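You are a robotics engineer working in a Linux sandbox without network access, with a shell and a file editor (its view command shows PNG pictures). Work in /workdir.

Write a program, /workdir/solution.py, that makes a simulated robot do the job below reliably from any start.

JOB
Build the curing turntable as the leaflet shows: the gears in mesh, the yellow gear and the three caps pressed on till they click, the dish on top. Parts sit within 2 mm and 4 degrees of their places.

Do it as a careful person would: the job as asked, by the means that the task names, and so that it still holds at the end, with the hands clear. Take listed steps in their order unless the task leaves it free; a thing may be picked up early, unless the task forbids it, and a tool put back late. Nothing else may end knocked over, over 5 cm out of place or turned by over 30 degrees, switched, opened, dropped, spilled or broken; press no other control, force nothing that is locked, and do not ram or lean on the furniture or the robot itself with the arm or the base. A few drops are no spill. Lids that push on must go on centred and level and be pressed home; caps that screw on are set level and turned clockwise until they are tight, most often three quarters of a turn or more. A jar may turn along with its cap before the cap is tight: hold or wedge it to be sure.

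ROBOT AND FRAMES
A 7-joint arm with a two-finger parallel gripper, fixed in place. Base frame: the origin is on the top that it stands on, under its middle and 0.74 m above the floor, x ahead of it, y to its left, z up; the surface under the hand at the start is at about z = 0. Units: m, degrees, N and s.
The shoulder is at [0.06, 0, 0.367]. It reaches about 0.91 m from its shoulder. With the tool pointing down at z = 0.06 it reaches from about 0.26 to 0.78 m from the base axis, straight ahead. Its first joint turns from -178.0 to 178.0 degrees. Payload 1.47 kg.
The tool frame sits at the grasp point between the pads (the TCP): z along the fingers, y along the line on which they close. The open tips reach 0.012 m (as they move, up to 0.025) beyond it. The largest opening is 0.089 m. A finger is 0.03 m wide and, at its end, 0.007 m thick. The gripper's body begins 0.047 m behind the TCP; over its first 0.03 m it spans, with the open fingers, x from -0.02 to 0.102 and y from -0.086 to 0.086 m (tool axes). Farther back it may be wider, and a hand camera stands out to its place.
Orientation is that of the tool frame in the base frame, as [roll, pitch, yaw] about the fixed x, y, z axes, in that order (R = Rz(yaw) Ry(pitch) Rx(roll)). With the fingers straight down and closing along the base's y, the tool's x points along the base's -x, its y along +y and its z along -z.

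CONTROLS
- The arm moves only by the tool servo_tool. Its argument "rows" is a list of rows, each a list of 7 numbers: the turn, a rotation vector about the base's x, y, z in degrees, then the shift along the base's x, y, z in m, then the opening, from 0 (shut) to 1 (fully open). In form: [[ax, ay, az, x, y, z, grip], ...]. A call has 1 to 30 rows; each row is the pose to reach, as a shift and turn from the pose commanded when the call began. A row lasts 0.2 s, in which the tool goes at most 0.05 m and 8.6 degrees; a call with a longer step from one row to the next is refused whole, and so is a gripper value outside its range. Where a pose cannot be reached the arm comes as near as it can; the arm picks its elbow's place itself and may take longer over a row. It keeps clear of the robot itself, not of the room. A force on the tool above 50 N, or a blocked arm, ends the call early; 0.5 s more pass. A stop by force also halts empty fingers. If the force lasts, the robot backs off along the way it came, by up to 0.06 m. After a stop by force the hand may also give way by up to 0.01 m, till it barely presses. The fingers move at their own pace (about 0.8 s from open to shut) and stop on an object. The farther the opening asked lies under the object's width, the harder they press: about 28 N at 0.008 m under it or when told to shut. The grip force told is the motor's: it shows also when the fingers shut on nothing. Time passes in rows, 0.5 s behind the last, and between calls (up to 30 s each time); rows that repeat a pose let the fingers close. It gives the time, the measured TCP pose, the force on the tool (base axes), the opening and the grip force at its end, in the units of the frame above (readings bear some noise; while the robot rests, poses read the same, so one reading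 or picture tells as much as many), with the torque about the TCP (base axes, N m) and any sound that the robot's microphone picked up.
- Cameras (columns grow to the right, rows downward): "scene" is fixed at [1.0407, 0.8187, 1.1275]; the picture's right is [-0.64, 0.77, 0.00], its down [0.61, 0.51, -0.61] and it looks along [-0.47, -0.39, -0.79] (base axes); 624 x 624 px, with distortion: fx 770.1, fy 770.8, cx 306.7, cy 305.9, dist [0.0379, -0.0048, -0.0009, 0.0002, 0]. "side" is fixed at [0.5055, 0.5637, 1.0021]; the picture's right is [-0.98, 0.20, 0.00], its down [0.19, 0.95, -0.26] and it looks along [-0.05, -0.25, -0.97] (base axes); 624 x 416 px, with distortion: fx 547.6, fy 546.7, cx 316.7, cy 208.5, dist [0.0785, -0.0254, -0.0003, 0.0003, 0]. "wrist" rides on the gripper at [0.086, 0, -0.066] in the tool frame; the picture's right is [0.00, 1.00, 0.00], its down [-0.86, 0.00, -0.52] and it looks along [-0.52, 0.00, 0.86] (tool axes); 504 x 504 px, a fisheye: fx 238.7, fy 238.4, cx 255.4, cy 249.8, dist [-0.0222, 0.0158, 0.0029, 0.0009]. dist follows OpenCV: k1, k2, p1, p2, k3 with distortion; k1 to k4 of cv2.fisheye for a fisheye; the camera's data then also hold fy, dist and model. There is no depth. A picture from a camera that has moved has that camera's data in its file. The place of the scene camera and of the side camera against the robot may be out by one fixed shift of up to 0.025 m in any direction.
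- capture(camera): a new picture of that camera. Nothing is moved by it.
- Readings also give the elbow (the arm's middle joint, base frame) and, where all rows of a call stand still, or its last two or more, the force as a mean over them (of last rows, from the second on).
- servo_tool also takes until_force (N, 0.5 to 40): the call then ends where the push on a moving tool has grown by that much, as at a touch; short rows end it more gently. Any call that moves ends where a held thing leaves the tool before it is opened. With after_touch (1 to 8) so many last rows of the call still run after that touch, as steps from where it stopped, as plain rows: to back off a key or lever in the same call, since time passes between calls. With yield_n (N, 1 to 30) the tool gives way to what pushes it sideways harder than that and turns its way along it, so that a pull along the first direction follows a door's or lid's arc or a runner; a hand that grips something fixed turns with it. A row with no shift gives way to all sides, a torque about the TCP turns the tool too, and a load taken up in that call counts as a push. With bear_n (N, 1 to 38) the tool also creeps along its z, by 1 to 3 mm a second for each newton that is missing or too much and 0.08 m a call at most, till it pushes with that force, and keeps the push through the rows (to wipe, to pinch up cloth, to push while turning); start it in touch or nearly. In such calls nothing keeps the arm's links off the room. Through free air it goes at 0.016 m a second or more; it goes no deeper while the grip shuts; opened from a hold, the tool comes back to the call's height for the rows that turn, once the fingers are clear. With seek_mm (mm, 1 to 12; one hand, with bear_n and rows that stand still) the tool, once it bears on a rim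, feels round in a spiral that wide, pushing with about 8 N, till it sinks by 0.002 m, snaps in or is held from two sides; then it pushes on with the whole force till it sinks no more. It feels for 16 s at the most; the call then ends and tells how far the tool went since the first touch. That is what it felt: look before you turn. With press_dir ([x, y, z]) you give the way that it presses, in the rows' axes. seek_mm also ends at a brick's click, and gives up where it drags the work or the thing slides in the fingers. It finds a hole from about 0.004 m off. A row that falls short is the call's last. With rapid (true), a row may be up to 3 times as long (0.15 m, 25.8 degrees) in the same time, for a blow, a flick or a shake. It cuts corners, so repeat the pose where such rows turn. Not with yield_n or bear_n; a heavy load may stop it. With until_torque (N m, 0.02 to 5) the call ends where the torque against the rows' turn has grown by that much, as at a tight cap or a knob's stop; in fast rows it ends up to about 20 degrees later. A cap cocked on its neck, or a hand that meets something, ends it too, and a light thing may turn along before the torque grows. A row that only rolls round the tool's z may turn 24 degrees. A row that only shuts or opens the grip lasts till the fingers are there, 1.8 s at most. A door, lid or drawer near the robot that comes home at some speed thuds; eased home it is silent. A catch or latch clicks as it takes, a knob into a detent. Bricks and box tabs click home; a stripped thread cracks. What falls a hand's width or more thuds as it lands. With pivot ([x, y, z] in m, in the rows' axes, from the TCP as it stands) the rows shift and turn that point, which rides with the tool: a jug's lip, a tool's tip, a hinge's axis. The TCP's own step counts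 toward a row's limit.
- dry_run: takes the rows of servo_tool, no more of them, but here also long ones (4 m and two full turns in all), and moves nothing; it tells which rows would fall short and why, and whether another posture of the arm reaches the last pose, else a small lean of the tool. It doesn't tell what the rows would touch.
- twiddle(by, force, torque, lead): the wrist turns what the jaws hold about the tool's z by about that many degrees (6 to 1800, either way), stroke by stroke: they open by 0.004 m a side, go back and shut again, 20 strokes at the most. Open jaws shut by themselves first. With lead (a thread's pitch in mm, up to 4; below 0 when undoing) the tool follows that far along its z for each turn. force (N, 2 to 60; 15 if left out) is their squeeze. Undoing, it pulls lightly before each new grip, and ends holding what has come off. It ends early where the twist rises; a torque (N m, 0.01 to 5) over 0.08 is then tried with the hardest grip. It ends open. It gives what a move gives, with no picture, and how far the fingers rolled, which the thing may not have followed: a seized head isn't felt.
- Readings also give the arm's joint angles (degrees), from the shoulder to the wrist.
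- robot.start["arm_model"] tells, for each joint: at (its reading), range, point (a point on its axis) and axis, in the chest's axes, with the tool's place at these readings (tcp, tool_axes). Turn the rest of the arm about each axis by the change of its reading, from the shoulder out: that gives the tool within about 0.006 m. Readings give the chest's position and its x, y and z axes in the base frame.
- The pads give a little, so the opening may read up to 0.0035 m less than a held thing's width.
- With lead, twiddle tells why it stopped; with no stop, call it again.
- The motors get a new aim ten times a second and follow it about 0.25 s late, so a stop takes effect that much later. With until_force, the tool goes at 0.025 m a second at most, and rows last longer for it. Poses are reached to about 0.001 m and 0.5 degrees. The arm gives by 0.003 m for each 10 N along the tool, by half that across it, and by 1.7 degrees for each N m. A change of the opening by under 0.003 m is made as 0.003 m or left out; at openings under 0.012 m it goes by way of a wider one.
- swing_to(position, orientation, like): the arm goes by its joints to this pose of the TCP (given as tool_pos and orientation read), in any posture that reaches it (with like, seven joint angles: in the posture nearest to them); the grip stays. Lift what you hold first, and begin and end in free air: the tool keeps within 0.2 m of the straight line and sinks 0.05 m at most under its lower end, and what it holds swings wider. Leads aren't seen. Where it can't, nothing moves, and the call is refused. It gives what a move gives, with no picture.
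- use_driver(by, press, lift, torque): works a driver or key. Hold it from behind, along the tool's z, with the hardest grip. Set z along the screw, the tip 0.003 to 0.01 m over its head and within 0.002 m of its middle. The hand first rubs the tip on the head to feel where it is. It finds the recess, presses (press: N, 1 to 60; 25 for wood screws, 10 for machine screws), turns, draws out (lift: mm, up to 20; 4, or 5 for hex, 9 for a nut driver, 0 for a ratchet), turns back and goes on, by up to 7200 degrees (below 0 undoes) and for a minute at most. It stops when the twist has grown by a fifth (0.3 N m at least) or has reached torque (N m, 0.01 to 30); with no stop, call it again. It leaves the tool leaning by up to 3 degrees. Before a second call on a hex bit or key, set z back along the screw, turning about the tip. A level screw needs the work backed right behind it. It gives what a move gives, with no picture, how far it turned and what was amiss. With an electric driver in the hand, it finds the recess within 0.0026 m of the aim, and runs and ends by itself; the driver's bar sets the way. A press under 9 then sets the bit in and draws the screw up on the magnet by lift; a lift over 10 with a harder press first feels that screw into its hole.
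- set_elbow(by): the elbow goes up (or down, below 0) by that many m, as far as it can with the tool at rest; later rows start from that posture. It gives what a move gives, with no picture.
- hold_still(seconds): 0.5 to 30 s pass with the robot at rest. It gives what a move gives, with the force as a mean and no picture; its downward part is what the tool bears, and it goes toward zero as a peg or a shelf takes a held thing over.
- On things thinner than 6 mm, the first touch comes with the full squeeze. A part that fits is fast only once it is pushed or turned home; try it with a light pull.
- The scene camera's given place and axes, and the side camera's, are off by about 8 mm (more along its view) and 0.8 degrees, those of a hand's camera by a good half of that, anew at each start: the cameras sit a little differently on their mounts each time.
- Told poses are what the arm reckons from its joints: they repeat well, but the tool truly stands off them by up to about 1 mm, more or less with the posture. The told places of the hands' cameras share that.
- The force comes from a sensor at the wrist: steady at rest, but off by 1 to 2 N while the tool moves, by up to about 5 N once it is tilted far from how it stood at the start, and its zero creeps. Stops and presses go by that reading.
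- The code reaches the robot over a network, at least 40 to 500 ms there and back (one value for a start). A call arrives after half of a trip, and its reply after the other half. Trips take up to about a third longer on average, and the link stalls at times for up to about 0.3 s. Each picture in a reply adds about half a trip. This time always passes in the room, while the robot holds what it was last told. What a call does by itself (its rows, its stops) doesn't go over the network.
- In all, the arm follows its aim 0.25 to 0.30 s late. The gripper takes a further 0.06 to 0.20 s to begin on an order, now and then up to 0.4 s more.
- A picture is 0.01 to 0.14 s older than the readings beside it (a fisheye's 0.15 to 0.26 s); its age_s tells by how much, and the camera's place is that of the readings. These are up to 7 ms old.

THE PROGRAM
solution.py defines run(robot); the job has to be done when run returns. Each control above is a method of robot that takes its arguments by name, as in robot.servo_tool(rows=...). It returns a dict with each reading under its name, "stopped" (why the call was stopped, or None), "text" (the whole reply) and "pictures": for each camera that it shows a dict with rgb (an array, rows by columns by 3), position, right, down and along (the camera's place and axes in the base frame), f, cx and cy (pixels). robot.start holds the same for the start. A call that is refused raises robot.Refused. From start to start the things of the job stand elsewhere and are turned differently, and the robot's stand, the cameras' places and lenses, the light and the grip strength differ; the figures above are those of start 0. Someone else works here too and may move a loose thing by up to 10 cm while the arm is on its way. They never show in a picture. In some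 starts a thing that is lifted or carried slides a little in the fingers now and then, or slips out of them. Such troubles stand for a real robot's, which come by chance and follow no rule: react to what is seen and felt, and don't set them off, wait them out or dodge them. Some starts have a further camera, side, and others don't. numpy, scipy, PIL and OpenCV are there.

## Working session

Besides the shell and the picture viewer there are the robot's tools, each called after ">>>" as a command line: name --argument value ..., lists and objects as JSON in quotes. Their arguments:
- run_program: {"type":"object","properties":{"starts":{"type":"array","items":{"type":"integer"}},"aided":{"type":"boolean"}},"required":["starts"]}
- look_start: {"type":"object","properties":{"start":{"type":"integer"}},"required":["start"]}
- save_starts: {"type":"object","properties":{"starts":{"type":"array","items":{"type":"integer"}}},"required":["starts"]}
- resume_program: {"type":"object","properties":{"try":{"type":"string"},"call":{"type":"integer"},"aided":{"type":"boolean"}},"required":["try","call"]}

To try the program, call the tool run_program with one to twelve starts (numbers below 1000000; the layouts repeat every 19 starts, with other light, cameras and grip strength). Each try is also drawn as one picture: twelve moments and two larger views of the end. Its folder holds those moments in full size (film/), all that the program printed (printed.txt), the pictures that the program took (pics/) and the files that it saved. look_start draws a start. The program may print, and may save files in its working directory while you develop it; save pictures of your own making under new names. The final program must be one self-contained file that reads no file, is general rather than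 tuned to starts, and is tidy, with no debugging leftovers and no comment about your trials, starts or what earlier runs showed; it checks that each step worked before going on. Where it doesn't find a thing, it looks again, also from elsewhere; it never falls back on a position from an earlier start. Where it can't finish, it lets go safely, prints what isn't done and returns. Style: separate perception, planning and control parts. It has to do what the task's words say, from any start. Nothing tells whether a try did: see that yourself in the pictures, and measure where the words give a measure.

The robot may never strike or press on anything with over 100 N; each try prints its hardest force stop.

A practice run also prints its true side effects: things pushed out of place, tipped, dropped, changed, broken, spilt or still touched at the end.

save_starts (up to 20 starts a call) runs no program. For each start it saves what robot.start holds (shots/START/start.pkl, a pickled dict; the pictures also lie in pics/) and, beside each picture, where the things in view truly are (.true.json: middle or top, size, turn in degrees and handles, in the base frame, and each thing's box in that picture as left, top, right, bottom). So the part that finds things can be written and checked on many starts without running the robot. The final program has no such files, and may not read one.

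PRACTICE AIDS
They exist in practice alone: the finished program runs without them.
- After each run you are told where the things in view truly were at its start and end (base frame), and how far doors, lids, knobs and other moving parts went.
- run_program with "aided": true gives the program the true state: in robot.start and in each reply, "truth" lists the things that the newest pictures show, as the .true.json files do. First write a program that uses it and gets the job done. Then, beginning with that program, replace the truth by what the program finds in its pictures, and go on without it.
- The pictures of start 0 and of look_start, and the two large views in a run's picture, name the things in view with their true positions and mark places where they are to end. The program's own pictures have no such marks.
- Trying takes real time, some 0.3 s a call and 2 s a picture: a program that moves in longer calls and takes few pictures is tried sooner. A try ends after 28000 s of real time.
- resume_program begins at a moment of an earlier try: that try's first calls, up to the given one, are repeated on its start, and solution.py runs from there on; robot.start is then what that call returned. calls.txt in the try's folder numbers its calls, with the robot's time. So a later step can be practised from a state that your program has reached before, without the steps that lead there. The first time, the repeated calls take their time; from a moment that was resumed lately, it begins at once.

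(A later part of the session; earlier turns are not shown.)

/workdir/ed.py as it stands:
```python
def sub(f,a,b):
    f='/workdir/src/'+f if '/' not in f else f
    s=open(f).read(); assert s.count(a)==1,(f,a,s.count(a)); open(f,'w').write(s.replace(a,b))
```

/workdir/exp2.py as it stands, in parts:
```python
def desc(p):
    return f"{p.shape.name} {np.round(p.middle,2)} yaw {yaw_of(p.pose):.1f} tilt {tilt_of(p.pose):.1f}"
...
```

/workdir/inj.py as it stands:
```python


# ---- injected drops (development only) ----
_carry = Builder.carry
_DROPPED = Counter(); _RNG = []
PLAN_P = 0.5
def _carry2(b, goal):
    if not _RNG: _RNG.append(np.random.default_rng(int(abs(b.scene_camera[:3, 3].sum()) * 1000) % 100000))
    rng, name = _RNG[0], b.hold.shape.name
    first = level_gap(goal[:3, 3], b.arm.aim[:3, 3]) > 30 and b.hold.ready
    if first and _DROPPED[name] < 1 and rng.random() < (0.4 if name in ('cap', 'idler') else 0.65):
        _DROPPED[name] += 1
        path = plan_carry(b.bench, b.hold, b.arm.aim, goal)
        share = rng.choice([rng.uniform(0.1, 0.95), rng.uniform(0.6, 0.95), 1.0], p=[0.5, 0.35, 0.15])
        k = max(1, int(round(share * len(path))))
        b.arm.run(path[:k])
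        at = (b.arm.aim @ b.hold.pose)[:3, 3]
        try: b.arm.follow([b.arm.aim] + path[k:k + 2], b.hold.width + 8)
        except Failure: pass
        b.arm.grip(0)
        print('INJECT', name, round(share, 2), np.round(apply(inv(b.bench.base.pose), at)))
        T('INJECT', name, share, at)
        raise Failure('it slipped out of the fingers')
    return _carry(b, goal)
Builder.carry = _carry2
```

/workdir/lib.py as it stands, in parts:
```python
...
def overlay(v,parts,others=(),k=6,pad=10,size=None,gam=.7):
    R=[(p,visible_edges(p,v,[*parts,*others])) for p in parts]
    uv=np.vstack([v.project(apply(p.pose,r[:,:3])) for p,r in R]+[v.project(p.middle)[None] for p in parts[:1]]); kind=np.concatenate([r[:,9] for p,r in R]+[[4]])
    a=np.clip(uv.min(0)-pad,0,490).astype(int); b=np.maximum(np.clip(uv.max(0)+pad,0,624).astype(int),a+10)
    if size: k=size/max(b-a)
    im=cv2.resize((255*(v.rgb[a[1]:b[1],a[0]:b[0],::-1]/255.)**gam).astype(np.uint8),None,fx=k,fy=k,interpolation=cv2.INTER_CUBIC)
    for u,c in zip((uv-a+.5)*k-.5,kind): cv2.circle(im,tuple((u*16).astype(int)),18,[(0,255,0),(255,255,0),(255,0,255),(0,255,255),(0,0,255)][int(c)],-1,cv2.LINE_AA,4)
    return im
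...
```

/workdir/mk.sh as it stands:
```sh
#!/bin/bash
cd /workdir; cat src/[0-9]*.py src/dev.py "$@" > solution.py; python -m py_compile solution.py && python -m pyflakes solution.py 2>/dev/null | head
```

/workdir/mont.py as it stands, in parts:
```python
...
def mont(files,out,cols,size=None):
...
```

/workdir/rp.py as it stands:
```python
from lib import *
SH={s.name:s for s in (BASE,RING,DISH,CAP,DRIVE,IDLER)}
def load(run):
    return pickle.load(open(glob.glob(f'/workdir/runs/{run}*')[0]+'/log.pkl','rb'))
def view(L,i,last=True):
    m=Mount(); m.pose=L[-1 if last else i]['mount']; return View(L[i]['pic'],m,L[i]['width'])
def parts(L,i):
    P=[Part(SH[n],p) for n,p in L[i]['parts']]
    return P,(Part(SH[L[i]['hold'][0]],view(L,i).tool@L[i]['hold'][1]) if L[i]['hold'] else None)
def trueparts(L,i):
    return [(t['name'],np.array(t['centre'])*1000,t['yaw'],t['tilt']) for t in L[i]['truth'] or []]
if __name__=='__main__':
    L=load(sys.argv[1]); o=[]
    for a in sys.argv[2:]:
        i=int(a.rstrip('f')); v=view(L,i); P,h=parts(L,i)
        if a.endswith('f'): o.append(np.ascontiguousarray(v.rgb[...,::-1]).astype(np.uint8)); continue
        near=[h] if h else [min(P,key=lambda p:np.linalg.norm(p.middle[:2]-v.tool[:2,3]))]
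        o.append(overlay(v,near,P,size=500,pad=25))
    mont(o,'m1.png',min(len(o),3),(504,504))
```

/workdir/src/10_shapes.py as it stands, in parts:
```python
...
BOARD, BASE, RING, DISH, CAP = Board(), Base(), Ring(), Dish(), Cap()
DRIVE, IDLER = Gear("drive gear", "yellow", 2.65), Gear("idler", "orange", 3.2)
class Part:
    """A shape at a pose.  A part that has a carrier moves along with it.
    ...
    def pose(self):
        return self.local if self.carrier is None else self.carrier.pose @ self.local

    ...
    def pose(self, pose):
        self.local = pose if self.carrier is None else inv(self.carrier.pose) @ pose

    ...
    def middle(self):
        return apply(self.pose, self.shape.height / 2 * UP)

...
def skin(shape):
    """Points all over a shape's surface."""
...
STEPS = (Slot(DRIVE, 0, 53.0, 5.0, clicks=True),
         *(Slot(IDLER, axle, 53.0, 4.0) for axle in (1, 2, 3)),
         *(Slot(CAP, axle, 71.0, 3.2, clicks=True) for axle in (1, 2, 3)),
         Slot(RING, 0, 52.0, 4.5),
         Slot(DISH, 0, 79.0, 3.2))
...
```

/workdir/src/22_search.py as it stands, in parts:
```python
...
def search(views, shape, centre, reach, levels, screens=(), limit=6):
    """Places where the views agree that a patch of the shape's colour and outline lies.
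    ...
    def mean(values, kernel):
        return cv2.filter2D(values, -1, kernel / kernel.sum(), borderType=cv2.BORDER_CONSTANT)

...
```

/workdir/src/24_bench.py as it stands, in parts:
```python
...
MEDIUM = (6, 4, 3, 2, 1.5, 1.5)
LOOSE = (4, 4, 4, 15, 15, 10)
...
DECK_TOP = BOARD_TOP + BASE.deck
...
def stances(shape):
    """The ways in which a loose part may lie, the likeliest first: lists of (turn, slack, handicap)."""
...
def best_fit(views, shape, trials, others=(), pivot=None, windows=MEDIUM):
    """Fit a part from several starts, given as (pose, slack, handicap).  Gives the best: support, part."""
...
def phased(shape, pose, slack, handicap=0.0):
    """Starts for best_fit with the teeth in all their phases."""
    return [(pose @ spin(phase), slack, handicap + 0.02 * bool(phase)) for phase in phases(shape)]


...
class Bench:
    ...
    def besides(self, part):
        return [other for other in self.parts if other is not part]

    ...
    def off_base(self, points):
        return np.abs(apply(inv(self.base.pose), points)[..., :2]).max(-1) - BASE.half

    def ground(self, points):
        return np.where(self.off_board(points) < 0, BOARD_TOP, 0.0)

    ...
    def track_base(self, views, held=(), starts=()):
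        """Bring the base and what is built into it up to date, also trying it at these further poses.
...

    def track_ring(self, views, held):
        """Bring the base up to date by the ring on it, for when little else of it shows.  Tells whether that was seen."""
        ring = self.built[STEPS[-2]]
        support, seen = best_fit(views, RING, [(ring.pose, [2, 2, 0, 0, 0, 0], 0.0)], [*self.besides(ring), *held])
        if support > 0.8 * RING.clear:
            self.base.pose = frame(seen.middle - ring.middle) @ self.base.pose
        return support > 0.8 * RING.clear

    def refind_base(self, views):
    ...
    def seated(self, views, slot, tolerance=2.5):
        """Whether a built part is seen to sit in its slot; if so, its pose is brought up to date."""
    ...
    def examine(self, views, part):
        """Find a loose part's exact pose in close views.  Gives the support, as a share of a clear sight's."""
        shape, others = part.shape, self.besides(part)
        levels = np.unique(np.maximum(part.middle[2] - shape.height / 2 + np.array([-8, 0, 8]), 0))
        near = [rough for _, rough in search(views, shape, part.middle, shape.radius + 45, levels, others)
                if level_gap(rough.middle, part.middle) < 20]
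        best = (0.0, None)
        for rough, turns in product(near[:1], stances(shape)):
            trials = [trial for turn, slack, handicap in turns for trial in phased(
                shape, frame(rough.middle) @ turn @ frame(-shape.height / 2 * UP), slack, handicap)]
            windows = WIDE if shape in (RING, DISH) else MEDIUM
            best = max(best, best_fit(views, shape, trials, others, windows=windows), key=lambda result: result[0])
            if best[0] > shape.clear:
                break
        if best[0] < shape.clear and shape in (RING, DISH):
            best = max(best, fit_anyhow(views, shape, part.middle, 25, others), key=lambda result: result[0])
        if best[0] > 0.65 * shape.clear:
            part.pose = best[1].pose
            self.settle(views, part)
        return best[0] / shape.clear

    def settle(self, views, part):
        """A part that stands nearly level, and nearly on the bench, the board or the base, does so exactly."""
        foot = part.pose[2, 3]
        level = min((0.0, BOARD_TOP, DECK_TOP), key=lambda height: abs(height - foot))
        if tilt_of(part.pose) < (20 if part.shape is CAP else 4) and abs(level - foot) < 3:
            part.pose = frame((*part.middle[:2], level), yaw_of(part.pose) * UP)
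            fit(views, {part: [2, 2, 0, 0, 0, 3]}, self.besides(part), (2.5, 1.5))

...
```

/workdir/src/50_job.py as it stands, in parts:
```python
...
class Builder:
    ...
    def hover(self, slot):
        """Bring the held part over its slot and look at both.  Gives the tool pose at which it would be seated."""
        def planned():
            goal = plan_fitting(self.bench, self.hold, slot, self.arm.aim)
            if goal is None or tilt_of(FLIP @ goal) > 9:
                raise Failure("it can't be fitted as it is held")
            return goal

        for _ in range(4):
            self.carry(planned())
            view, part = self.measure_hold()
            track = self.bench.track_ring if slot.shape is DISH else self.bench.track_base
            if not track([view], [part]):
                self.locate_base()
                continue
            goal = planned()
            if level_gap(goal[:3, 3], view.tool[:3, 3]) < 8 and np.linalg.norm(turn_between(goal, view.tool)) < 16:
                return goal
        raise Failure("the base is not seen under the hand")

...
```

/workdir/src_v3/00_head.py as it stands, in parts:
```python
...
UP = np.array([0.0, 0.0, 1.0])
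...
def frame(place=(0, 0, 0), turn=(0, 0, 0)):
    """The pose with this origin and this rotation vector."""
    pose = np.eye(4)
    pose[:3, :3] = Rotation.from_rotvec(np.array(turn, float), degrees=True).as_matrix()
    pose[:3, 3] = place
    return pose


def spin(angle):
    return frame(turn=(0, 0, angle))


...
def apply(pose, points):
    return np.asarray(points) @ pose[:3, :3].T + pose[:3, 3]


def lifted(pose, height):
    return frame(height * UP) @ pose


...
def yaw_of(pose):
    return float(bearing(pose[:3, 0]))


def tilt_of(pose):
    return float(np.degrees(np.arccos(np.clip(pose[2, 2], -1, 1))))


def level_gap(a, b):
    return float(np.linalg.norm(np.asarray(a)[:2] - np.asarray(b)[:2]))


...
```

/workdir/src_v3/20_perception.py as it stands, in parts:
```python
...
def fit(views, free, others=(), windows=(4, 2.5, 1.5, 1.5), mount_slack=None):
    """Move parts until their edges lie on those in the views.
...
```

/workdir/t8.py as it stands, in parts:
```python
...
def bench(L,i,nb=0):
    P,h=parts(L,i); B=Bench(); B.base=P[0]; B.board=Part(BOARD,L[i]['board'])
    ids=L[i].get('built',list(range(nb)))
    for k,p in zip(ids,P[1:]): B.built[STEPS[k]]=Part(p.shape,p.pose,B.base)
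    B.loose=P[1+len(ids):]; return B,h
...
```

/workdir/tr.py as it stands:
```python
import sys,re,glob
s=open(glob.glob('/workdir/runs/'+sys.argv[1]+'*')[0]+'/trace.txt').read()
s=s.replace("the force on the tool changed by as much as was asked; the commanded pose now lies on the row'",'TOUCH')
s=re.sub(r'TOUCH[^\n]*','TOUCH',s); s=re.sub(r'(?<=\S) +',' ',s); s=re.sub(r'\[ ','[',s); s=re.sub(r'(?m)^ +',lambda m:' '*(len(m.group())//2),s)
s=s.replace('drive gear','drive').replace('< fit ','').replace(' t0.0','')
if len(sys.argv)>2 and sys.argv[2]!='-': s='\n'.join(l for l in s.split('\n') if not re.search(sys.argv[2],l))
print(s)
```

```bash
cd /workdir; python tr.py 018_start6 'best_fit|plan_fit' | grep -v "^ *#.* w[0-9.]*$" | cut -c1-175 | grep -v "^ *> \(carry\|release\|measure\|locate\|free\|inspect\|fetch\)" | head -70; python - <<'E'
import pickle,numpy as np
L=pickle.load(open('/workdir/runs/018_start6/log.pkl','rb'))
last=None
for i,l in enumerate(L):
    t={x['name'].split()[1]:np.round(np.array(x['centre'])*1000).astype(int).tolist()+[x['tilt']] for x in l['truth'] or [] if x['name'].split()[1] in('ring','drip','base')}
    if t!=last: print(i,t)
    last=t
E
```

```text
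> recover 
   (v0, v1, v2) base[412.5 305.7 46.5] y5.8 0.72
  < track_base (v0, v1, v2) base[412.5 305.7 46.5] y5.8 True
 < locate_base (v0, v1, v2)
 > survey (v0, v1, v2)
  (v0, v1, v2, v3, v4, v5, v6) board[417. 270.6 4. ] y178.1 0.84
  < candidates (dish[340.5 293.4 62.9] y-80.2 t67.1)
  (v0, v1, v2, v3, v4, v5, v6) dish[340.5 293.3 62.8] y-80.2 t67.1 0.69
 < seated True
> install dish@0
  > take dish[340.5 293.3 62.8] y-80.2 t67.1
    < examine 0.91
   < plan_grasp ([330. 234.2 78.9] h3 l28, hold[9.96 -54.54 38.51] ax[-0.64 -0. -0.77] NOT READY)
   #32 956.1 [318.2 229.4 170. ] F [0.5 1. -0.9] T [-0.1, 0.02, -0.05] w59.9 ELBOW 80 [-19.7, -19.1, 54.1, 169.2, -57.4, -10.8, 92.8]
   #33 958.1 [319.1 229.5 100.4] F [0.2 0.7 -0.9] T [-0.07, -0.02, -0.04] w17.6 ELBOW 190 [-64.8, -43.5, 106.9, 166.9, -42.8, -39.0, 96.6]
   (v9) dish[339.4 293.1 62.6] y-81.1 t67.1 0.62
   #35 961.5 [327.9 233.9 79.6] F [-0.3 1.2 -0.7] T [-0.1, 0.01, -0.04] w17.6 stopped in row 10: the force on the tool changed by as much as was asked; the commanded pose now 
   #36 962.7 [318.9 228.9 100.1] F [0.8 0.8 -1.1] T [-0.07, 0.06, -0.04] w17.6 ELBOW 187 [-65.2, -42.6, 107.1, 166.9, -42.6, -38.4, 95.6]
   ! take Failure('the fingers met something beside it')
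  ! fetch Failure('the fingers met something beside it')
 ! install Failure('the fingers met something beside it')
> recover 
  #37 963.9 [318.9 229.1 100. ] F [0.7 0.7 -1. ] T [-0.07, 0.04, -0.03] w17.6 ELBOW 187 [-65.2, -42.6, 107.1, 166.9, -42.7, -38.4, 95.6]
   (v10, v11, v12) base[412.6 305.9 46.5] y5.9 0.74
  < track_base (v10, v11, v12) base[412.6 305.9 46.5] y5.9 True
 < locate_base (v10, v11, v12)
 > survey (v10, v11, v12)
  (v10, v11, v12, v13, v14, v15, v16) board[417. 270.7 4. ] y178.1 0.84
  < candidates (dish[340.6 293.3 62.6] y-80.6 t67.1)
  (v10, v11, v12, v13, v14, v15, v16) dish[340.6 293.3 62.6] y-80.6 t67.1 0.71
 < seated True
> install dish@0
  > take dish[340.6 293.3 62.6] y-80.6 t67.1
    < examine 0.97
   < plan_grasp ([330.6 233.9 79.1] h3 l29, hold[9.96 -54.54 38.51] ax[-0.64 -0. -0.77] NOT READY)
   #69 1029.1 [319.1 229. 169.5] F [0.4 0.7 -1.2] T [-0.07, 0.01, -0.04] w59.9 ELBOW 80 [-17.3, -19.2, 54.8, 171.6, -43.2, -11.5, 80.6]
   #70 1031.4 [319.4 229. 100.8] F [0.7 1. -0.9] T [-0.1, 0.06, -0.04] w17.6 ELBOW 192 [-65.0, -44.1, 107.0, 167.0, -42.5, -39.9, 96.0]
   (v19) dish[339.5 293.2 62.5] y-81.8 t67.4 0.67
   #72 1034.8 [328.2 234. 79.4] F [-2.3 -0.1 1.7] T [-0.12, 0.07, -0.04] w17.6 ELBOW 201 [-70.7, -48.9, 114.2, 163.7, -39.0, -42.7, 96.8]
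   #73 1036.8 [328.4 233.2 78.5] F [-2.3 0.2 1. ] T [-0.15, 0.1, -0.04] w3.9 ELBOW 200 [-71.0, -49.0, 114.4, 163.6, -39.2, -42.6, 96.8]
   (v20) dish[339.8 293. 62.2] y-82.8 t67.8 0.25
  > set_down 
   < plan_set_down [276.6 305.1 64.8] h63 l21
    #75 1049.0 [276.7 305.1 91.5] F [0.1 0.2 -1.1] T [-0.06, 0.02, 0.0] w3.9 ELBOW -71 [21.4, 27.6, 33.8, 128.6, -22.8, 51.7, 9.7]
    #76 1050.2 [276.7 305. 91.5] F [0.1 0.3 -1. ] T [-0.07, 0.03, 0.0] w3.9 ELBOW -71 [21.4, 27.6, 33.8, 128.7, -22.8, 51.6, 9.7]
    #77 1055.8 [277. 305. 61.6] F [0.3 0.2 -1. ] T [-0.05, 0.04, 0.0] w3.9 ELBOW -78 [23.5, 32.4, 31.0, 127.9, -26.2, 48.3, 12.0]
    #78 1057.0 [277.1 305.1 61.8] F [0.1 0.3 -1. ] T [-0.05, 0.04, 0.0] w3.9 ELBOW -78 [23.5, 32.3, 31.0, 127.9, -26.2, 48.3, 12.0]
   < lower -2.99
    #79 1058.6 [277.1 305.1 61.7] F [0.1 0.3 -0.5] T [-0.04, 0.06, 0.01] w16.8 ELBOW -78 [23.5, 32.4, 31.0, 127.9, -26.2, 48.3, 12.0]
    #80 1060.2 [281.2 313.2 85.4] F [0.2 0.2 -0.8] T [-0.06, 0.07, -0.01] w16.8 ELBOW -73 [22.7, 29.7, 32.8, 126.6, -23.6, 51.7, 10.3]
  < set_down dish[224.6 323.8 19.5] y0.0
  > take dish[224.6 323.8 19.5] y0.0
     (v21, v22) dish[232.8 335.2 19.5] y-9.2 0.95
    < examine 1.35
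   < plan_grasp ([178.6 329.6 44.1] h96 l0, hold[0. 54.54 36.13] ax[0. -0. -1.] )
   (v23) dish[233.4 334.3 19.5] y-8.7 0.85
   (v24) dish[234.3 333.9 19.6] y-9.6 t0.4 0.85
 > insert dish@0
  > hover dish@0
    < find_in_hand (0.88, dish[412.4 306. 129.2] y-39.3 t0.4)
   < measure_hold (v25, dish[412.4 306. 129.2] y-39.3 t0.4)
   < track_ring (v25) base[414.1 305.6 46.5] y5.9 True
  < hover [363.7 327.9 122.2] h66 l0
   #98 1097.1 [364.1 328. 122.6] F [0.5 0.9 -0.4] T [-0.08, 0.08, 0.0] w4.8 stopped in row 27: the force on the tool changed by as much as was asked; the commanded pose now li
  < lower 0.30
 > verify dish@0
    (v26, v27, v28) base[412.7 305.9 46.5] y5.9 0.74
   < track_base (v26, v27, v28) base[412.7 305.9 46.5] y5.9 True
  < locate_base (v26, v27, v28)
  < seated True
0 {'base': [413, 305, 47, 0], 'ring': [413, 304, 77, 0], 'drip': [341, 292, 62, 67]}
10 {'base': [413, 305, 47, 0], 'ring': [413, 304, 77, 0], 'drip': [341, 292, 62, 66]}
20 {'base': [413, 305, 47, 0], 'ring': [415, 304, 77, 0], 'drip': [343, 291, 71, 65]}
21 {'base': [413, 305, 47, 0], 'ring': [415, 304, 77, 0], 'drip': [234, 334, 20, 0]}
24 {'base': [413, 305, 47, 0], 'ring': [415, 304, 77, 0], 'drip': [234, 333, 20, 0]}
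25 {'base': [413, 305, 47, 0], 'ring': [415, 304, 77, 0], 'drip': [413, 306, 129, 1]}
26 {'base': [413, 305, 47, 0], 'ring': [415, 305, 77, 0], 'drip': [414, 305, 99, 0]}
```

```bash
cd /workdir; cat > t28.py <<'E'
from t8 import *
for r in sorted(sum([glob.glob('runs/'+a+'*') for a in sys.argv[1:]],[])):
    try: L=pickle.load(open(r+'/log.pkl','rb'))
    except Exception: continue
    if len(L)<20 or len(L[-1].get('built',[]))<9: continue
    B,h=bench(L,len(L)-1); V=[view(L,i) for i in range(len(L)-3,len(L))]
    B.track_base(V); ring,dish=B.built[STEPS[-2]],B.built[STEPS[-1]]
    B.seated(V,STEPS[-1]); o=[]
    for slack in ([3,3,4,4,4,3],[3,3,0,0,0,0]):
        d=Part(RING,STEPS[-2].pose(B.base)@spin(yaw_of(ring.local))); s=fit(V,{d:slack},B.besides(ring),MEDIUM)
        o+=[(d.middle-B.base.middle),round(tilt_of(d.pose),1),round(s,2)]
    t={x['name'].split()[1]:np.array(x['centre'])*1000 for x in L[-1]['truth'] or []}
    print(r[5:],*o,'dish',(dish.middle-B.base.middle)[:2],'true',[(t[k]-t['base'])[:2].round().tolist() for k in('ring','drip') if k in t])
E
python t28.py 015 016 018 014_start8
```

```text
015_start1 [-0. -0. 30.] 0.0 0.0 [-0. -0. 30.] 0.0 0.0 dish [1.18 0.73] true [[1.0, 1.0], [1.0, 1.0]]
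015_start12 [ 0.  0. 30.] 0.0 0.0 [ 0.  0. 30.] 0.0 0.0 dish [0.6  0.18] true [[1.0, 1.0], [1.0, 1.0]]
015_start13 [-0.  0. 30.] 0.0 0.0 [-0.  0. 30.] 0.0 0.0 dish [0.36 0.01] true [[1.0, 0.0], [1.0, 0.0]]
015_start14 [-0.  0. 30.] 0.0 0.0 [-0.  0. 30.] 0.0 0.0 dish [1.07 0.08] true [[1.0, 0.0], [1.0, 0.0]]
015_start15 [ 0.  0. 30.] 0.0 0.0 [ 0.  0. 30.] 0.0 0.0 dish [0.06 0.29] true [[0.0, 0.0], [0.0, 0.0]]
015_start17 [ 0.  0. 30.] 0.0 0.0 [ 0.  0. 30.] 0.0 0.0 dish [0.35 0.64] true [[1.0, 0.0], [1.0, 0.0]]
016_start10 [-0.  0. 30.] 0.0 0.0 [-0.  0. 30.] 0.0 0.0 dish [0.7  0.87] true [[0.0, 1.0], [1.0, 1.0]]
016_start16 [-0.  0. 30.] 0.0 0.0 [-0.  0. 30.] 0.0 0.0 dish [0.54 0.49] true [[0.0, 0.0], [0.0, 0.0]]
018_start6 [-0. -0. 30.] 0.0 0.0 [-0. -0. 30.] 0.0 0.0 dish [ 1.   -0.11] true [[2.0, 0.0], [1.0, 0.0]]
```

```bash
cd /workdir; for r in 015_start1 015_start12 015_start13 015_start14 015_start15 015_start17 016_start10 016_start16 018_start6; do echo $r $(grep "track_base\|track_ring" runs/$r/trace.txt | tail -3 | sed 's/.*< track_\(....\) (\([^)]*\)) base\[ *\([-0-9.]*\) *\([-0-9.]*\).*/\1[\2] \3 \4 |/'); done
```

```text
015_start1 base[v79] 238.6 -398.9 | ring[v84] 238.8 -399.5 | base[v85, v86, v87] 238.9 -399.6 |
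015_start12 base[v58] 249.8 -309.9 | ring[v63] 249.9 -309.5 | base[v64, v65, v66] 250. -310.2 |
015_start13 base[v66, v67, v68] 296.2 -323.8 | ring[v77] 295.7 -323.8 | base[v78, v79, v80] 296.2 -323.9 |
015_start14 base[v65] 230.1 -424.8 | ring[v70] 230.1 -424.9 | base[v71, v72, v73] 229.6 -425.6 |
015_start15 base[v76] 226.6 -368.4 | ring[v81] 226.3 -368.5 | base[v82, v83, v84] 226.8 -368.6 |
015_start17 base[v72] 318.9 -308.2 | ring[v77] 319. -308. | base[v78, v79, v80] 319. -308.9 |
016_start10 base[v169, v170, v171] 375.3 -29.3 | ring[v184] 375.4 -29.1 | base[v185, v186, v187] 375.3 -29.4 |
016_start16 base[v108, v109, v110] 288.4 -300. | ring[v119] 288.3 -300. | base[v120, v121, v122] 288.6 -299.9 |
018_start6 base[v10, v11, v12] 412.6 305.9 | ring[v25] 414.1 305.6 | base[v26, v27, v28] 412.7 305.9 |
```

```bash
cd /workdir; python - <<'E'
from ed import sub
sub('24_bench.py','''    def track_ring(self, views, held):
        """Bring the base up to date by the ring on it, for when little else of it shows.  Tells whether that was seen."""
        ring = self.built[STEPS[-2]]
        support, seen = best_fit(views, RING, [(ring.pose, [2, 2, 0, 0, 0, 0], 0.0)], [*self.besides(ring), *held])
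        if support > 0.8 * RING.clear:
            self.base.pose = frame(seen.middle - ring.middle) @ self.base.pose
        return support > 0.8 * RING.clear
''','''    def ring_unmoved(self, views, held):
        """Whether the ring is seen where it was; under the dish little else of the base shows."""
        ring = self.built[STEPS[-2]]
        support, seen = best_fit(views, RING, [(ring.pose, [2, 2, 0, 0, 0, 0], 0.0)], [*self.besides(ring), *held])
        return support > 0.8 * RING.clear and level_gap(seen.middle, ring.middle) < 3
''')
sub('50_job.py','''            track = self.bench.track_ring if slot.shape is DISH else self.bench.track_base
            if not track([view], [part]):''','''            in_sight = self.bench.ring_unmoved if slot.shape is DISH else self.bench.track_base
            if not in_sight([view], [part]):''')
E
sed -i "s/track_ring/ring_unmoved/g" src/dev.py; ./mk.sh state.py
```

```text
(no output)
```

>>> resume_program --try "016_start2" --call 168 --aided true

```text
start 2: the program ran to its end; ended at 1611 s after 577 calls; force stops 0; side effects: none; picture: runs/019_start2/film.png
truly, at the start (base frame, m): turntable base middle [0.224, -0.435, 0.047], turned -75.0 degrees; orange idler gear middle [0.383, -0.289, 0.017], turned 24.0 degrees; orange idler gear middle [0.405, -0.086, 0.009], turned -114.0 degrees; orange idler gear middle [0.395, -0.192, 0.017], turned 8.0 degrees; blue ring gear middle [0.23, -0.585, 0.025], turned 90.0 degrees; white drip dish middle [0.23, -0.235, 0.02], turned 90.0 degrees; yellow drive gear middle [0.392, -0.395, 0.017], turned 145.0 degrees; white axle cap middle [0.331, -0.424, 0.014], turned 67.0 degrees; white axle cap middle [0.384, -0.477, 0.014], turned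 109.0 degrees; white axle cap middle [0.355, -0.662, 0.014], turned 90.0 degrees; turntable kit board middle [0.27, -0.41, 0.004], turned 90.0 degrees
truly, at the end (base frame, m): turntable base middle [0.224, -0.436, 0.047], turned -75.0 degrees; orange idler gear middle [0.253, -0.428, 0.07], turned 113.0 degrees; orange idler gear middle [0.203, -0.414, 0.07], turned -68.0 degrees; orange idler gear middle [0.217, -0.465, 0.07], turned 84.0 degrees; blue ring gear middle [0.225, -0.435, 0.077], turned 93.0 degrees; white drip dish middle [0.225, -0.435, 0.099], turned 70.0 degrees; yellow drive gear middle [0.224, -0.436, 0.07], turned 143.0 degrees; white axle cap middle [0.253, -0.428, 0.084], turned 57.0 degrees; white axle cap middle [0.203, -0.414, 0.084], turned 98.0 degrees; white axle cap middle [0.217, -0.465, 0.084], turned 36.0 degrees; turntable kit board middle [0.27, -0.41, 0.004], turned 90.0 degrees; turntable leaflet middle [0.013, -0.537, 0.133], turned 89.0 degrees
idler: it is not where it was seen
idler: it was not found
idler: it is not where it was seen
idler: it was not found
cap: it has been moved
The turntable is built.
pictures 135 calls 577 cpu 465 elbow 28
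```

>>> resume_program --try "016_start10" --call 76 --aided true

```text
start 10: the program ran to its end; ended at 803 s after 350 calls; force stops 0; side effects: none; picture: runs/020_start10/film.png
truly, at the start (base frame, m): turntable base middle [0.374, -0.028, 0.047], turned 148.0 degrees; orange idler gear middle [0.405, 0.178, 0.015], turned -72.0 degrees; orange idler gear middle [0.215, 0.289, 0.009], turned -90.0 degrees; orange idler gear middle [0.254, 0.34, 0.009], turned -116.0 degrees; blue ring gear middle [0.47, -0.145, 0.025], turned 135.0 degrees; white drip dish middle [0.223, 0.102, 0.02], turned 135.0 degrees; yellow drive gear middle [0.485, 0.095, 0.016], turned 90.0 degrees; white axle cap middle [0.416, 0.064, 0.014], turned 109.0 degrees; white axle cap middle [0.581, -0.079, 0.014], turned 135.0 degrees; white axle cap middle [0.692, -0.206, 0.006], turned 44.0 degrees; turntable kit board middle [0.375, 0.007, 0.004], turned 135.0 degrees
truly, at the end (base frame, m): turntable base middle [0.375, -0.028, 0.047], turned 148.0 degrees; orange idler gear middle [0.405, -0.029, 0.07], turned -143.0 degrees; orange idler gear middle [0.361, -0.001, 0.07], turned -145.0 degrees; blue ring gear middle [0.376, -0.028, 0.077], turned -164.0 degrees; white drip dish middle [0.375, -0.028, 0.099], turned 95.0 degrees; yellow drive gear middle [0.375, -0.028, 0.07], turned 2.0 degrees; white axle cap middle [0.359, -0.053, 0.084], turned 89.0 degrees; white axle cap middle [0.405, -0.029, 0.084], turned 145.0 degrees; white axle cap middle [0.361, -0.001, 0.084], turned 34.0 degrees; turntable kit board middle [0.375, 0.007, 0.004], turned 135.0 degrees; turntable leaflet middle [0.298, -0.282, 0.133], turned 133.0 degrees
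idler: it has been moved
The turntable is built.
pictures 69 calls 350 cpu 54 elbow 19
```

```bash
cd /workdir; cat > tru.py <<'E'
import pickle,numpy as np,sys,glob
L=pickle.load(open(f'/workdir/runs/{sys.argv[1]}/log.pkl','rb')); a,b=(int(x) for x in sys.argv[3:5]) if len(sys.argv)>3 else (0,999)
last=None
for i,l in enumerate(L):
    t=[(*np.round(np.array(x['centre'])*1000).astype(int).tolist(),x['tilt']) for x in l['truth'] or [] if sys.argv[2] in x['name']]
    if t!=last and t and a<=i<=b: print(i,t)
    last=t or last
E
python tru.py 020_start10 idler | tail -3; python tru.py 019_start2 idler 0 90 | cut -c1-120; python tr.py 019_start2 '^ *#|^ *v?\(|best_fit|track_base|locate_base|carry|release|free_hand|> inspect|plan_fit|hover|measure|seated|fetch|install' | sed -n '1,/take cap/p' | cut -c1-150 | head -70
```

```text
46 [(358, -53, 70, 0), (405, -29, 70, 0), (360, -1, 70, 0)]
47 [(359, -53, 70, 0), (405, -29, 70, 0), (360, -1, 70, 0)]
52 [(359, -53, 70, 0), (405, -29, 70, 0), (361, -1, 70, 0)]
0 [(253, -427, 70, 0), (405, -86, 9, 0), (232, -336, 17, 180)]
13 [(253, -427, 70, 0), (405, -86, 9, 0), (232, -335, 17, 180)]
14 [(253, -427, 70, 0), (405, -86, 9, 0), (361, -317, 17, 180)]
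18 [(253, -427, 70, 0), (405, -86, 9, 0), (360, -319, 25, 90)]
42 [(253, -427, 70, 0), (203, -414, 108, 0), (360, -319, 25, 90)]
43 [(253, -427, 70, 0), (203, -414, 70, 0), (360, -319, 25, 90)]
85 [(253, -427, 70, 0), (203, -414, 70, 0), (331, -308, 17, 0)]
89 [(253, -427, 70, 0), (203, -414, 70, 0), (216, -465, 108, 0)]
90 [(253, -427, 70, 0), (203, -414, 70, 0), (217, -464, 70, 0)]
> recover 
 > survey (v0, v1, v2)
  < candidates (ring[229.8 -587.2 24.5] y0.0)
  < candidates (dish[229.8 -235.2 19.5] y0.0)
  < candidates (idler[232.3 -333.7 17. ] y0.0, idler[404.8 -88.7 9. ] y0.0)
  < candidates (cap[332.3 -426.2 13.5] y0.0, cap[384.8 -478.7 13.5] y0.0, cap[354.8 -666.2 13.5] y0.0)
  > take idler[232.3 -333.7 17. ] y0.0
    < examine 0.82
    < examine 0.93
   < plan_grasp ([230. -333.5 41.9] h-65 l10, hold[0.87 0. 15.49] ax[-0.17 -0. 0.98] NOT READY)
  > set_down 
   < plan_set_down [360.2 -321.1 43.2] h-87 l2
   < lower 0.88
  < set_down idler[360.2 -319.6 17. ] y0.0
  > take idler[360.2 -319.6 17. ] y0.0
    < examine 0.99
   < plan_grasp ([364.7 -322.9 43.2] h-41 l40, hold[4.79 -0. 16.58] ax[0.64 -0. 0.77] NOT READY)
  > set_down 
   < plan_set_down [342.7 -301. 36.7] h-47 l48
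   < lower -0.78
  < set_down idler[360.3 -320. 17. ] y0.0
  > take idler[360.3 -320. 17. ] y0.0
    < examine 0.74
    < examine 0.57
    ! inspect Failure('it is not where it was seen')
   ! take Failure('it is not where it was seen')
> recover 
 > survey (v23, v24, v25)
  < candidates (ring[230. -587.1 24.5] y0.0)
  < candidates (dish[230. -235.1 19.5] y0.0)
  < candidates (idler[405. -88.6 9. ] y0.0)
  < candidates (cap[330. -426.1 13.5] y0.0, cap[385. -478.6 13.5] y0.0, cap[355. -666.1 13.5] y0.0)
  < candidates (ring[230.2 -587.1 24.5] y0.0)
  < candidates (dish[230.2 -235.1 19.5] y0.0)
  < candidates (idler[405.2 -88.6 9. ] y0.0)
  < candidates (cap[332.7 -426.1 13.5] y0.0, cap[385.2 -478.6 13.5] y0.0, cap[355.2 -663.6 13.5] y0.0)
  < candidates (ring[230. -587.3 24.5] y0.0)
  < candidates (dish[230. -235.3 19.5] y0.0)
  < candidates (idler[405. -88.8 9. ] y0.0)
  < candidates (cap[330. -426.3 13.5] y0.0, cap[385. -478.8 13.5] y0.0, cap[355. -663.8 13.5] y0.0)
  > take idler[405. -88.8 9. ] y0.0
    < examine 1.05
   < plan_grasp ([404.5 -86.8 36. ] h-99 l0, hold[-0. 0. 35.99] ax[0. -0. -1.] )
 > insert idler@2
    < find_in_hand (0.78, idler[202. -414.2 108.2] y52.6 t0.5)
  < lower -0.17
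 > verify idler@2
> recover 
 > survey (v44, v45, v46)
  < candidates (ring[229.9 -587. 24.5] y0.0)
  < candidates (dish[229.9 -235. 19.5] y0.0)
  < candidates (idler[362.4 -311. 17. ] y0.0)
  < candidates (cap[329.9 -426. 13.5] y0.0, cap[384.9 -478.5 13.5] y0.0, cap[354.9 -663.5 13.5] y0.0)
  > take idler[362.4 -311. 17. ] y0.0
    < examine 0.79
    < examine 0.54
    ! inspect Failure('it is not where it was seen')
   ! take Failure('it is not where it was seen')
> recover 
 > survey (v56, v57, v58)
  < candidates (ring[229.8 -587.2 24.5] y0.0)
  < candidates (dish[225.8 -235.2 19.5] y0.0)
  < candidates ()
  < candidates (cap[384.8 -478.7 13.5] y0.0, cap[329.8 -426.2 13.5] y0.0, cap[354.8 -666.2 13.5] y0.0)
  < candidates (ring[230.2 -587.2 24.5] y0.0)
  < candidates (dish[230.2 -235.2 19.5] y0.0)
  < candidates ()
  < candidates (cap[332.7 -426.2 13.5] y0.0, cap[385.2 -478.7 13.5] y0.0, cap[355.2 -663.7 13.5] y0.0)
  < candidates (ring[230. -587.3 24.5] y0.0)
  < candidates (dish[230. -235.3 19.5] y0.0)
```

```bash
cd /workdir; cat > t29.py <<'E'
from t8 import *
L=load('019_start2'); 
for ids in ((18,19),(18,19,20,21,22),(51,52),(51,52,53,54,55)):
    B,_=bench(L,ids[0]); V=[view(L,i) for i in ids]
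    part=min(B.loose,key=lambda p:level_gap(p.middle,(360,-319))); others=B.besides(part)
    for lv in (0,8,16): print(lv,[(round(s,2),p.middle.round(1).tolist()) for s,p in search(V,IDLER,part.middle,62,[lv],others)][:1],end=' ')
    tr=[t for w in range(0,360,15) for t in phased(IDLER,frame((360.5,-319.5,25))@spin(w)@frame(turn=(90,0,0))@frame(-9*UP),LOOSE)]
    s,p=best_fit(V,IDLER,tr,others); print('\n  best',round(s/IDLER.clear,2),desc(p),p.pose[:3,2])
    t0=time.time(); s=B.examine(V,part); print('  examine',round(s,2),desc(part),round(time.time()-t0))
    if len(ids)==5 and ids[0]==18: mont([overlay(v,[p],others,size=300,pad=12) for v in V],'m1.png',5,(300,300))
E
python t29.py
```

```text
0 [(0.57, [355.8, -314.5, 9.0])] 8 [(0.75, [355.8, -317.0, 17.0])] 16 [(0.74, [358.3, -317.0, 25.0])] 
  best 0.82 idler [ 359.48 -319.69   25.68] yaw 39.9 tilt 86.9 [ 0.64 -0.77  0.05]
  examine 0.74 idler [ 359.38 -319.72   25.57] yaw 38.9 tilt 87.2 8
0 [(0.6, [355.8, -319.5, 9.0])] 8 [(0.75, [355.8, -317.0, 17.0])] 16 [(0.72, [358.3, -317.0, 25.0])] 
  best 0.93 idler [ 359.47 -320.13   25.81] yaw 41.2 tilt 88.9 [ 0.66 -0.75  0.02]
  examine 0.84 idler [ 359.43 -320.12   25.72] yaw 40.8 tilt 89.0 20
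0 [(0.58, [355.4, -315.5, 9.0])] 8 [(0.74, [355.4, -318.0, 17.0])] 16 [(0.72, [357.9, -318.0, 25.0])] 
  best 0.81 idler [ 358.14 -318.91   22.71] yaw -139.3 tilt 92.9 [-0.65  0.76 -0.05]
  examine 0.79 idler [ 359.39 -319.76   24.8 ] yaw 40.9 tilt 88.0 9
0 [(0.53, [355.4, -315.5, 9.0])] 8 [(0.74, [355.4, -318.0, 17.0])] 16 [(0.7, [357.9, -318.0, 25.0])] 
  best 0.94 idler [ 359.54 -320.04   25.98] yaw 41.4 tilt 89.3 [ 0.66 -0.75  0.01]
  examine 0.88 idler [ 359.53 -320.06   25.93] yaw 41.9 tilt 89.2 21
```

View /workdir/m1.png

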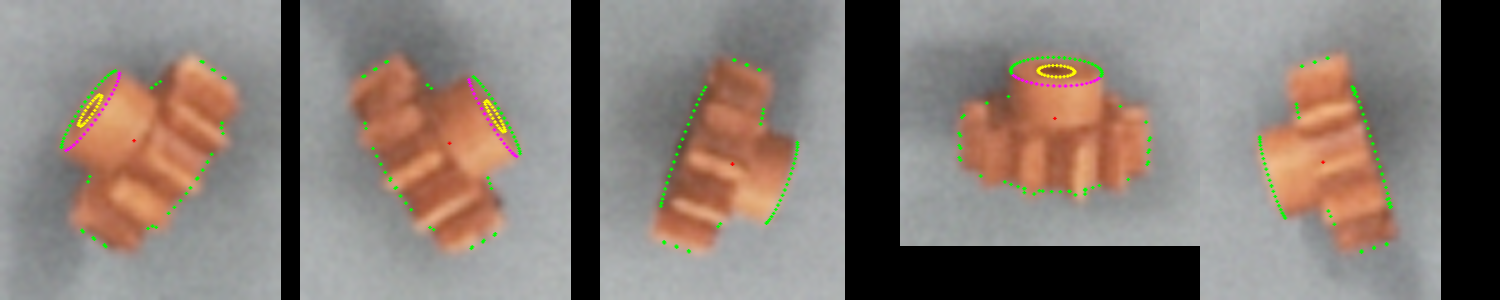

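```bash
cd /workdir; python - <<'E'
from ed import sub
sub('24_bench.py','''        best = (0.0, None)
        for rough, turns in product(near[:1], stances(shape)):
            trials = [trial for turn, slack, handicap in turns for trial in phased(
                shape, frame(rough.middle) @ turn @ frame(-shape.height / 2 * UP), slack, handicap)]
            windows''','''        best = best_fit(views, shape, [(part.pose, LOOSE, 0.03)], others) if tilt_of(part.pose) > 1 else (0.0, None)
        for rough, turns in product(near[:1], stances(shape)):
            trials = [trial for turn, slack, handicap in turns
                      for trial in phased(shape, self.rested(shape, rough.middle, turn), slack, handicap)]
            windows''')
sub('24_bench.py','''    def settle(self''','''    def rested(self, shape, middle, turn):
        """The pose of a part so turned about its middle; raised if it would reach into what is under it."""
        pose = frame(middle) @ turn @ frame(-shape.height / 2 * UP)
        level = DECK_TOP if self.off_base(middle) < 0 else self.ground(middle)
        return lifted(pose, max(0.0, level - apply(pose, skin(shape))[:, 2].min()))

    def settle(self''')
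E
cat > t30.py <<'E'
from t8 import *
L=load('019_start2'); 
for a in (18,51):
    B,_=bench(L,a); part=min(B.loose,key=lambda p:level_gap(p.middle,(360,-319)))
    for n in (2,5):
        V=[view(L,i) for i in range(a,a+n)]
        t0=time.time(); s=B.examine(V,part); print('  examine',round(s,2),desc(part),round(time.time()-t0))
E
python t30.py
```

```text
  examine 0.8 idler [ 359.44 -319.67   25.59] yaw 39.2 tilt 86.9 9
  examine 0.87 idler [ 359.46 -320.14   25.64] yaw 41.4 tilt 89.5 20
  examine 0.77 idler [ 358.1  -319.58   25.25] yaw -137.6 tilt 91.9 8
  examine 0.67 idler [ 358.5  -319.95   28.33] yaw -137.2 tilt 92.5 21
```

```bash
cd /workdir; python - <<'E'
from ed import sub
sub('24_bench.py','''        """The pose of a part so turned about its middle; raised if it would reach into what is under it."""
        pose = frame(middle) @ turn @ frame(-shape.height / 2 * UP)
''','''        """The pose of a part so turned, with its bulk at this place; raised if it would reach into what is under it."""
        bulk = apply(turn, skin(shape).mean(0)) * [1, 1, 0] + turn[2, 2] * shape.height / 2 * UP
        pose = frame(middle - bulk) @ turn
''')
E
python t30.py; sed -i 's/windows = WIDE if shape in (RING, DISH) else MEDIUM/windows = WIDE if shape in (RING, DISH) else WIDE[2:]/' src/24_bench.py; python t30.py
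```

```text
  examine 0.78 idler [ 359.44 -319.64   25.47] yaw 39.6 tilt 87.1 9
  examine 0.87 idler [ 359.46 -320.14   25.76] yaw 41.7 tilt 88.9 21
  examine 0.76 idler [ 358.88 -318.47   22.66] yaw 46.9 tilt 117.3 8
  examine 0.87 idler [ 359.51 -320.05   25.92] yaw 42.0 tilt 89.2 21
  examine 0.8 idler [ 360.35 -320.02   24.56] yaw 43.1 tilt 97.9 11
  examine 0.86 idler [ 359.45 -320.13   25.59] yaw 41.2 tilt 89.2 26
  examine 0.87 idler [ 358.34 -319.41   24.05] yaw 42.6 tilt 111.3 10
  examine 0.88 idler [ 359.5  -320.05   25.92] yaw 41.9 tilt 89.0 26
```

```bash
cd /workdir; sed -i 's/else WIDE\[2:\]$/else MEDIUM/' src/24_bench.py; grep -n "windows = " src/24_bench.py; ./mk.sh inj.py; rm -rf src_v4; cp -r src src_v4
```

```text
268:            windows = WIDE if shape in (RING, DISH) else MEDIUM
```

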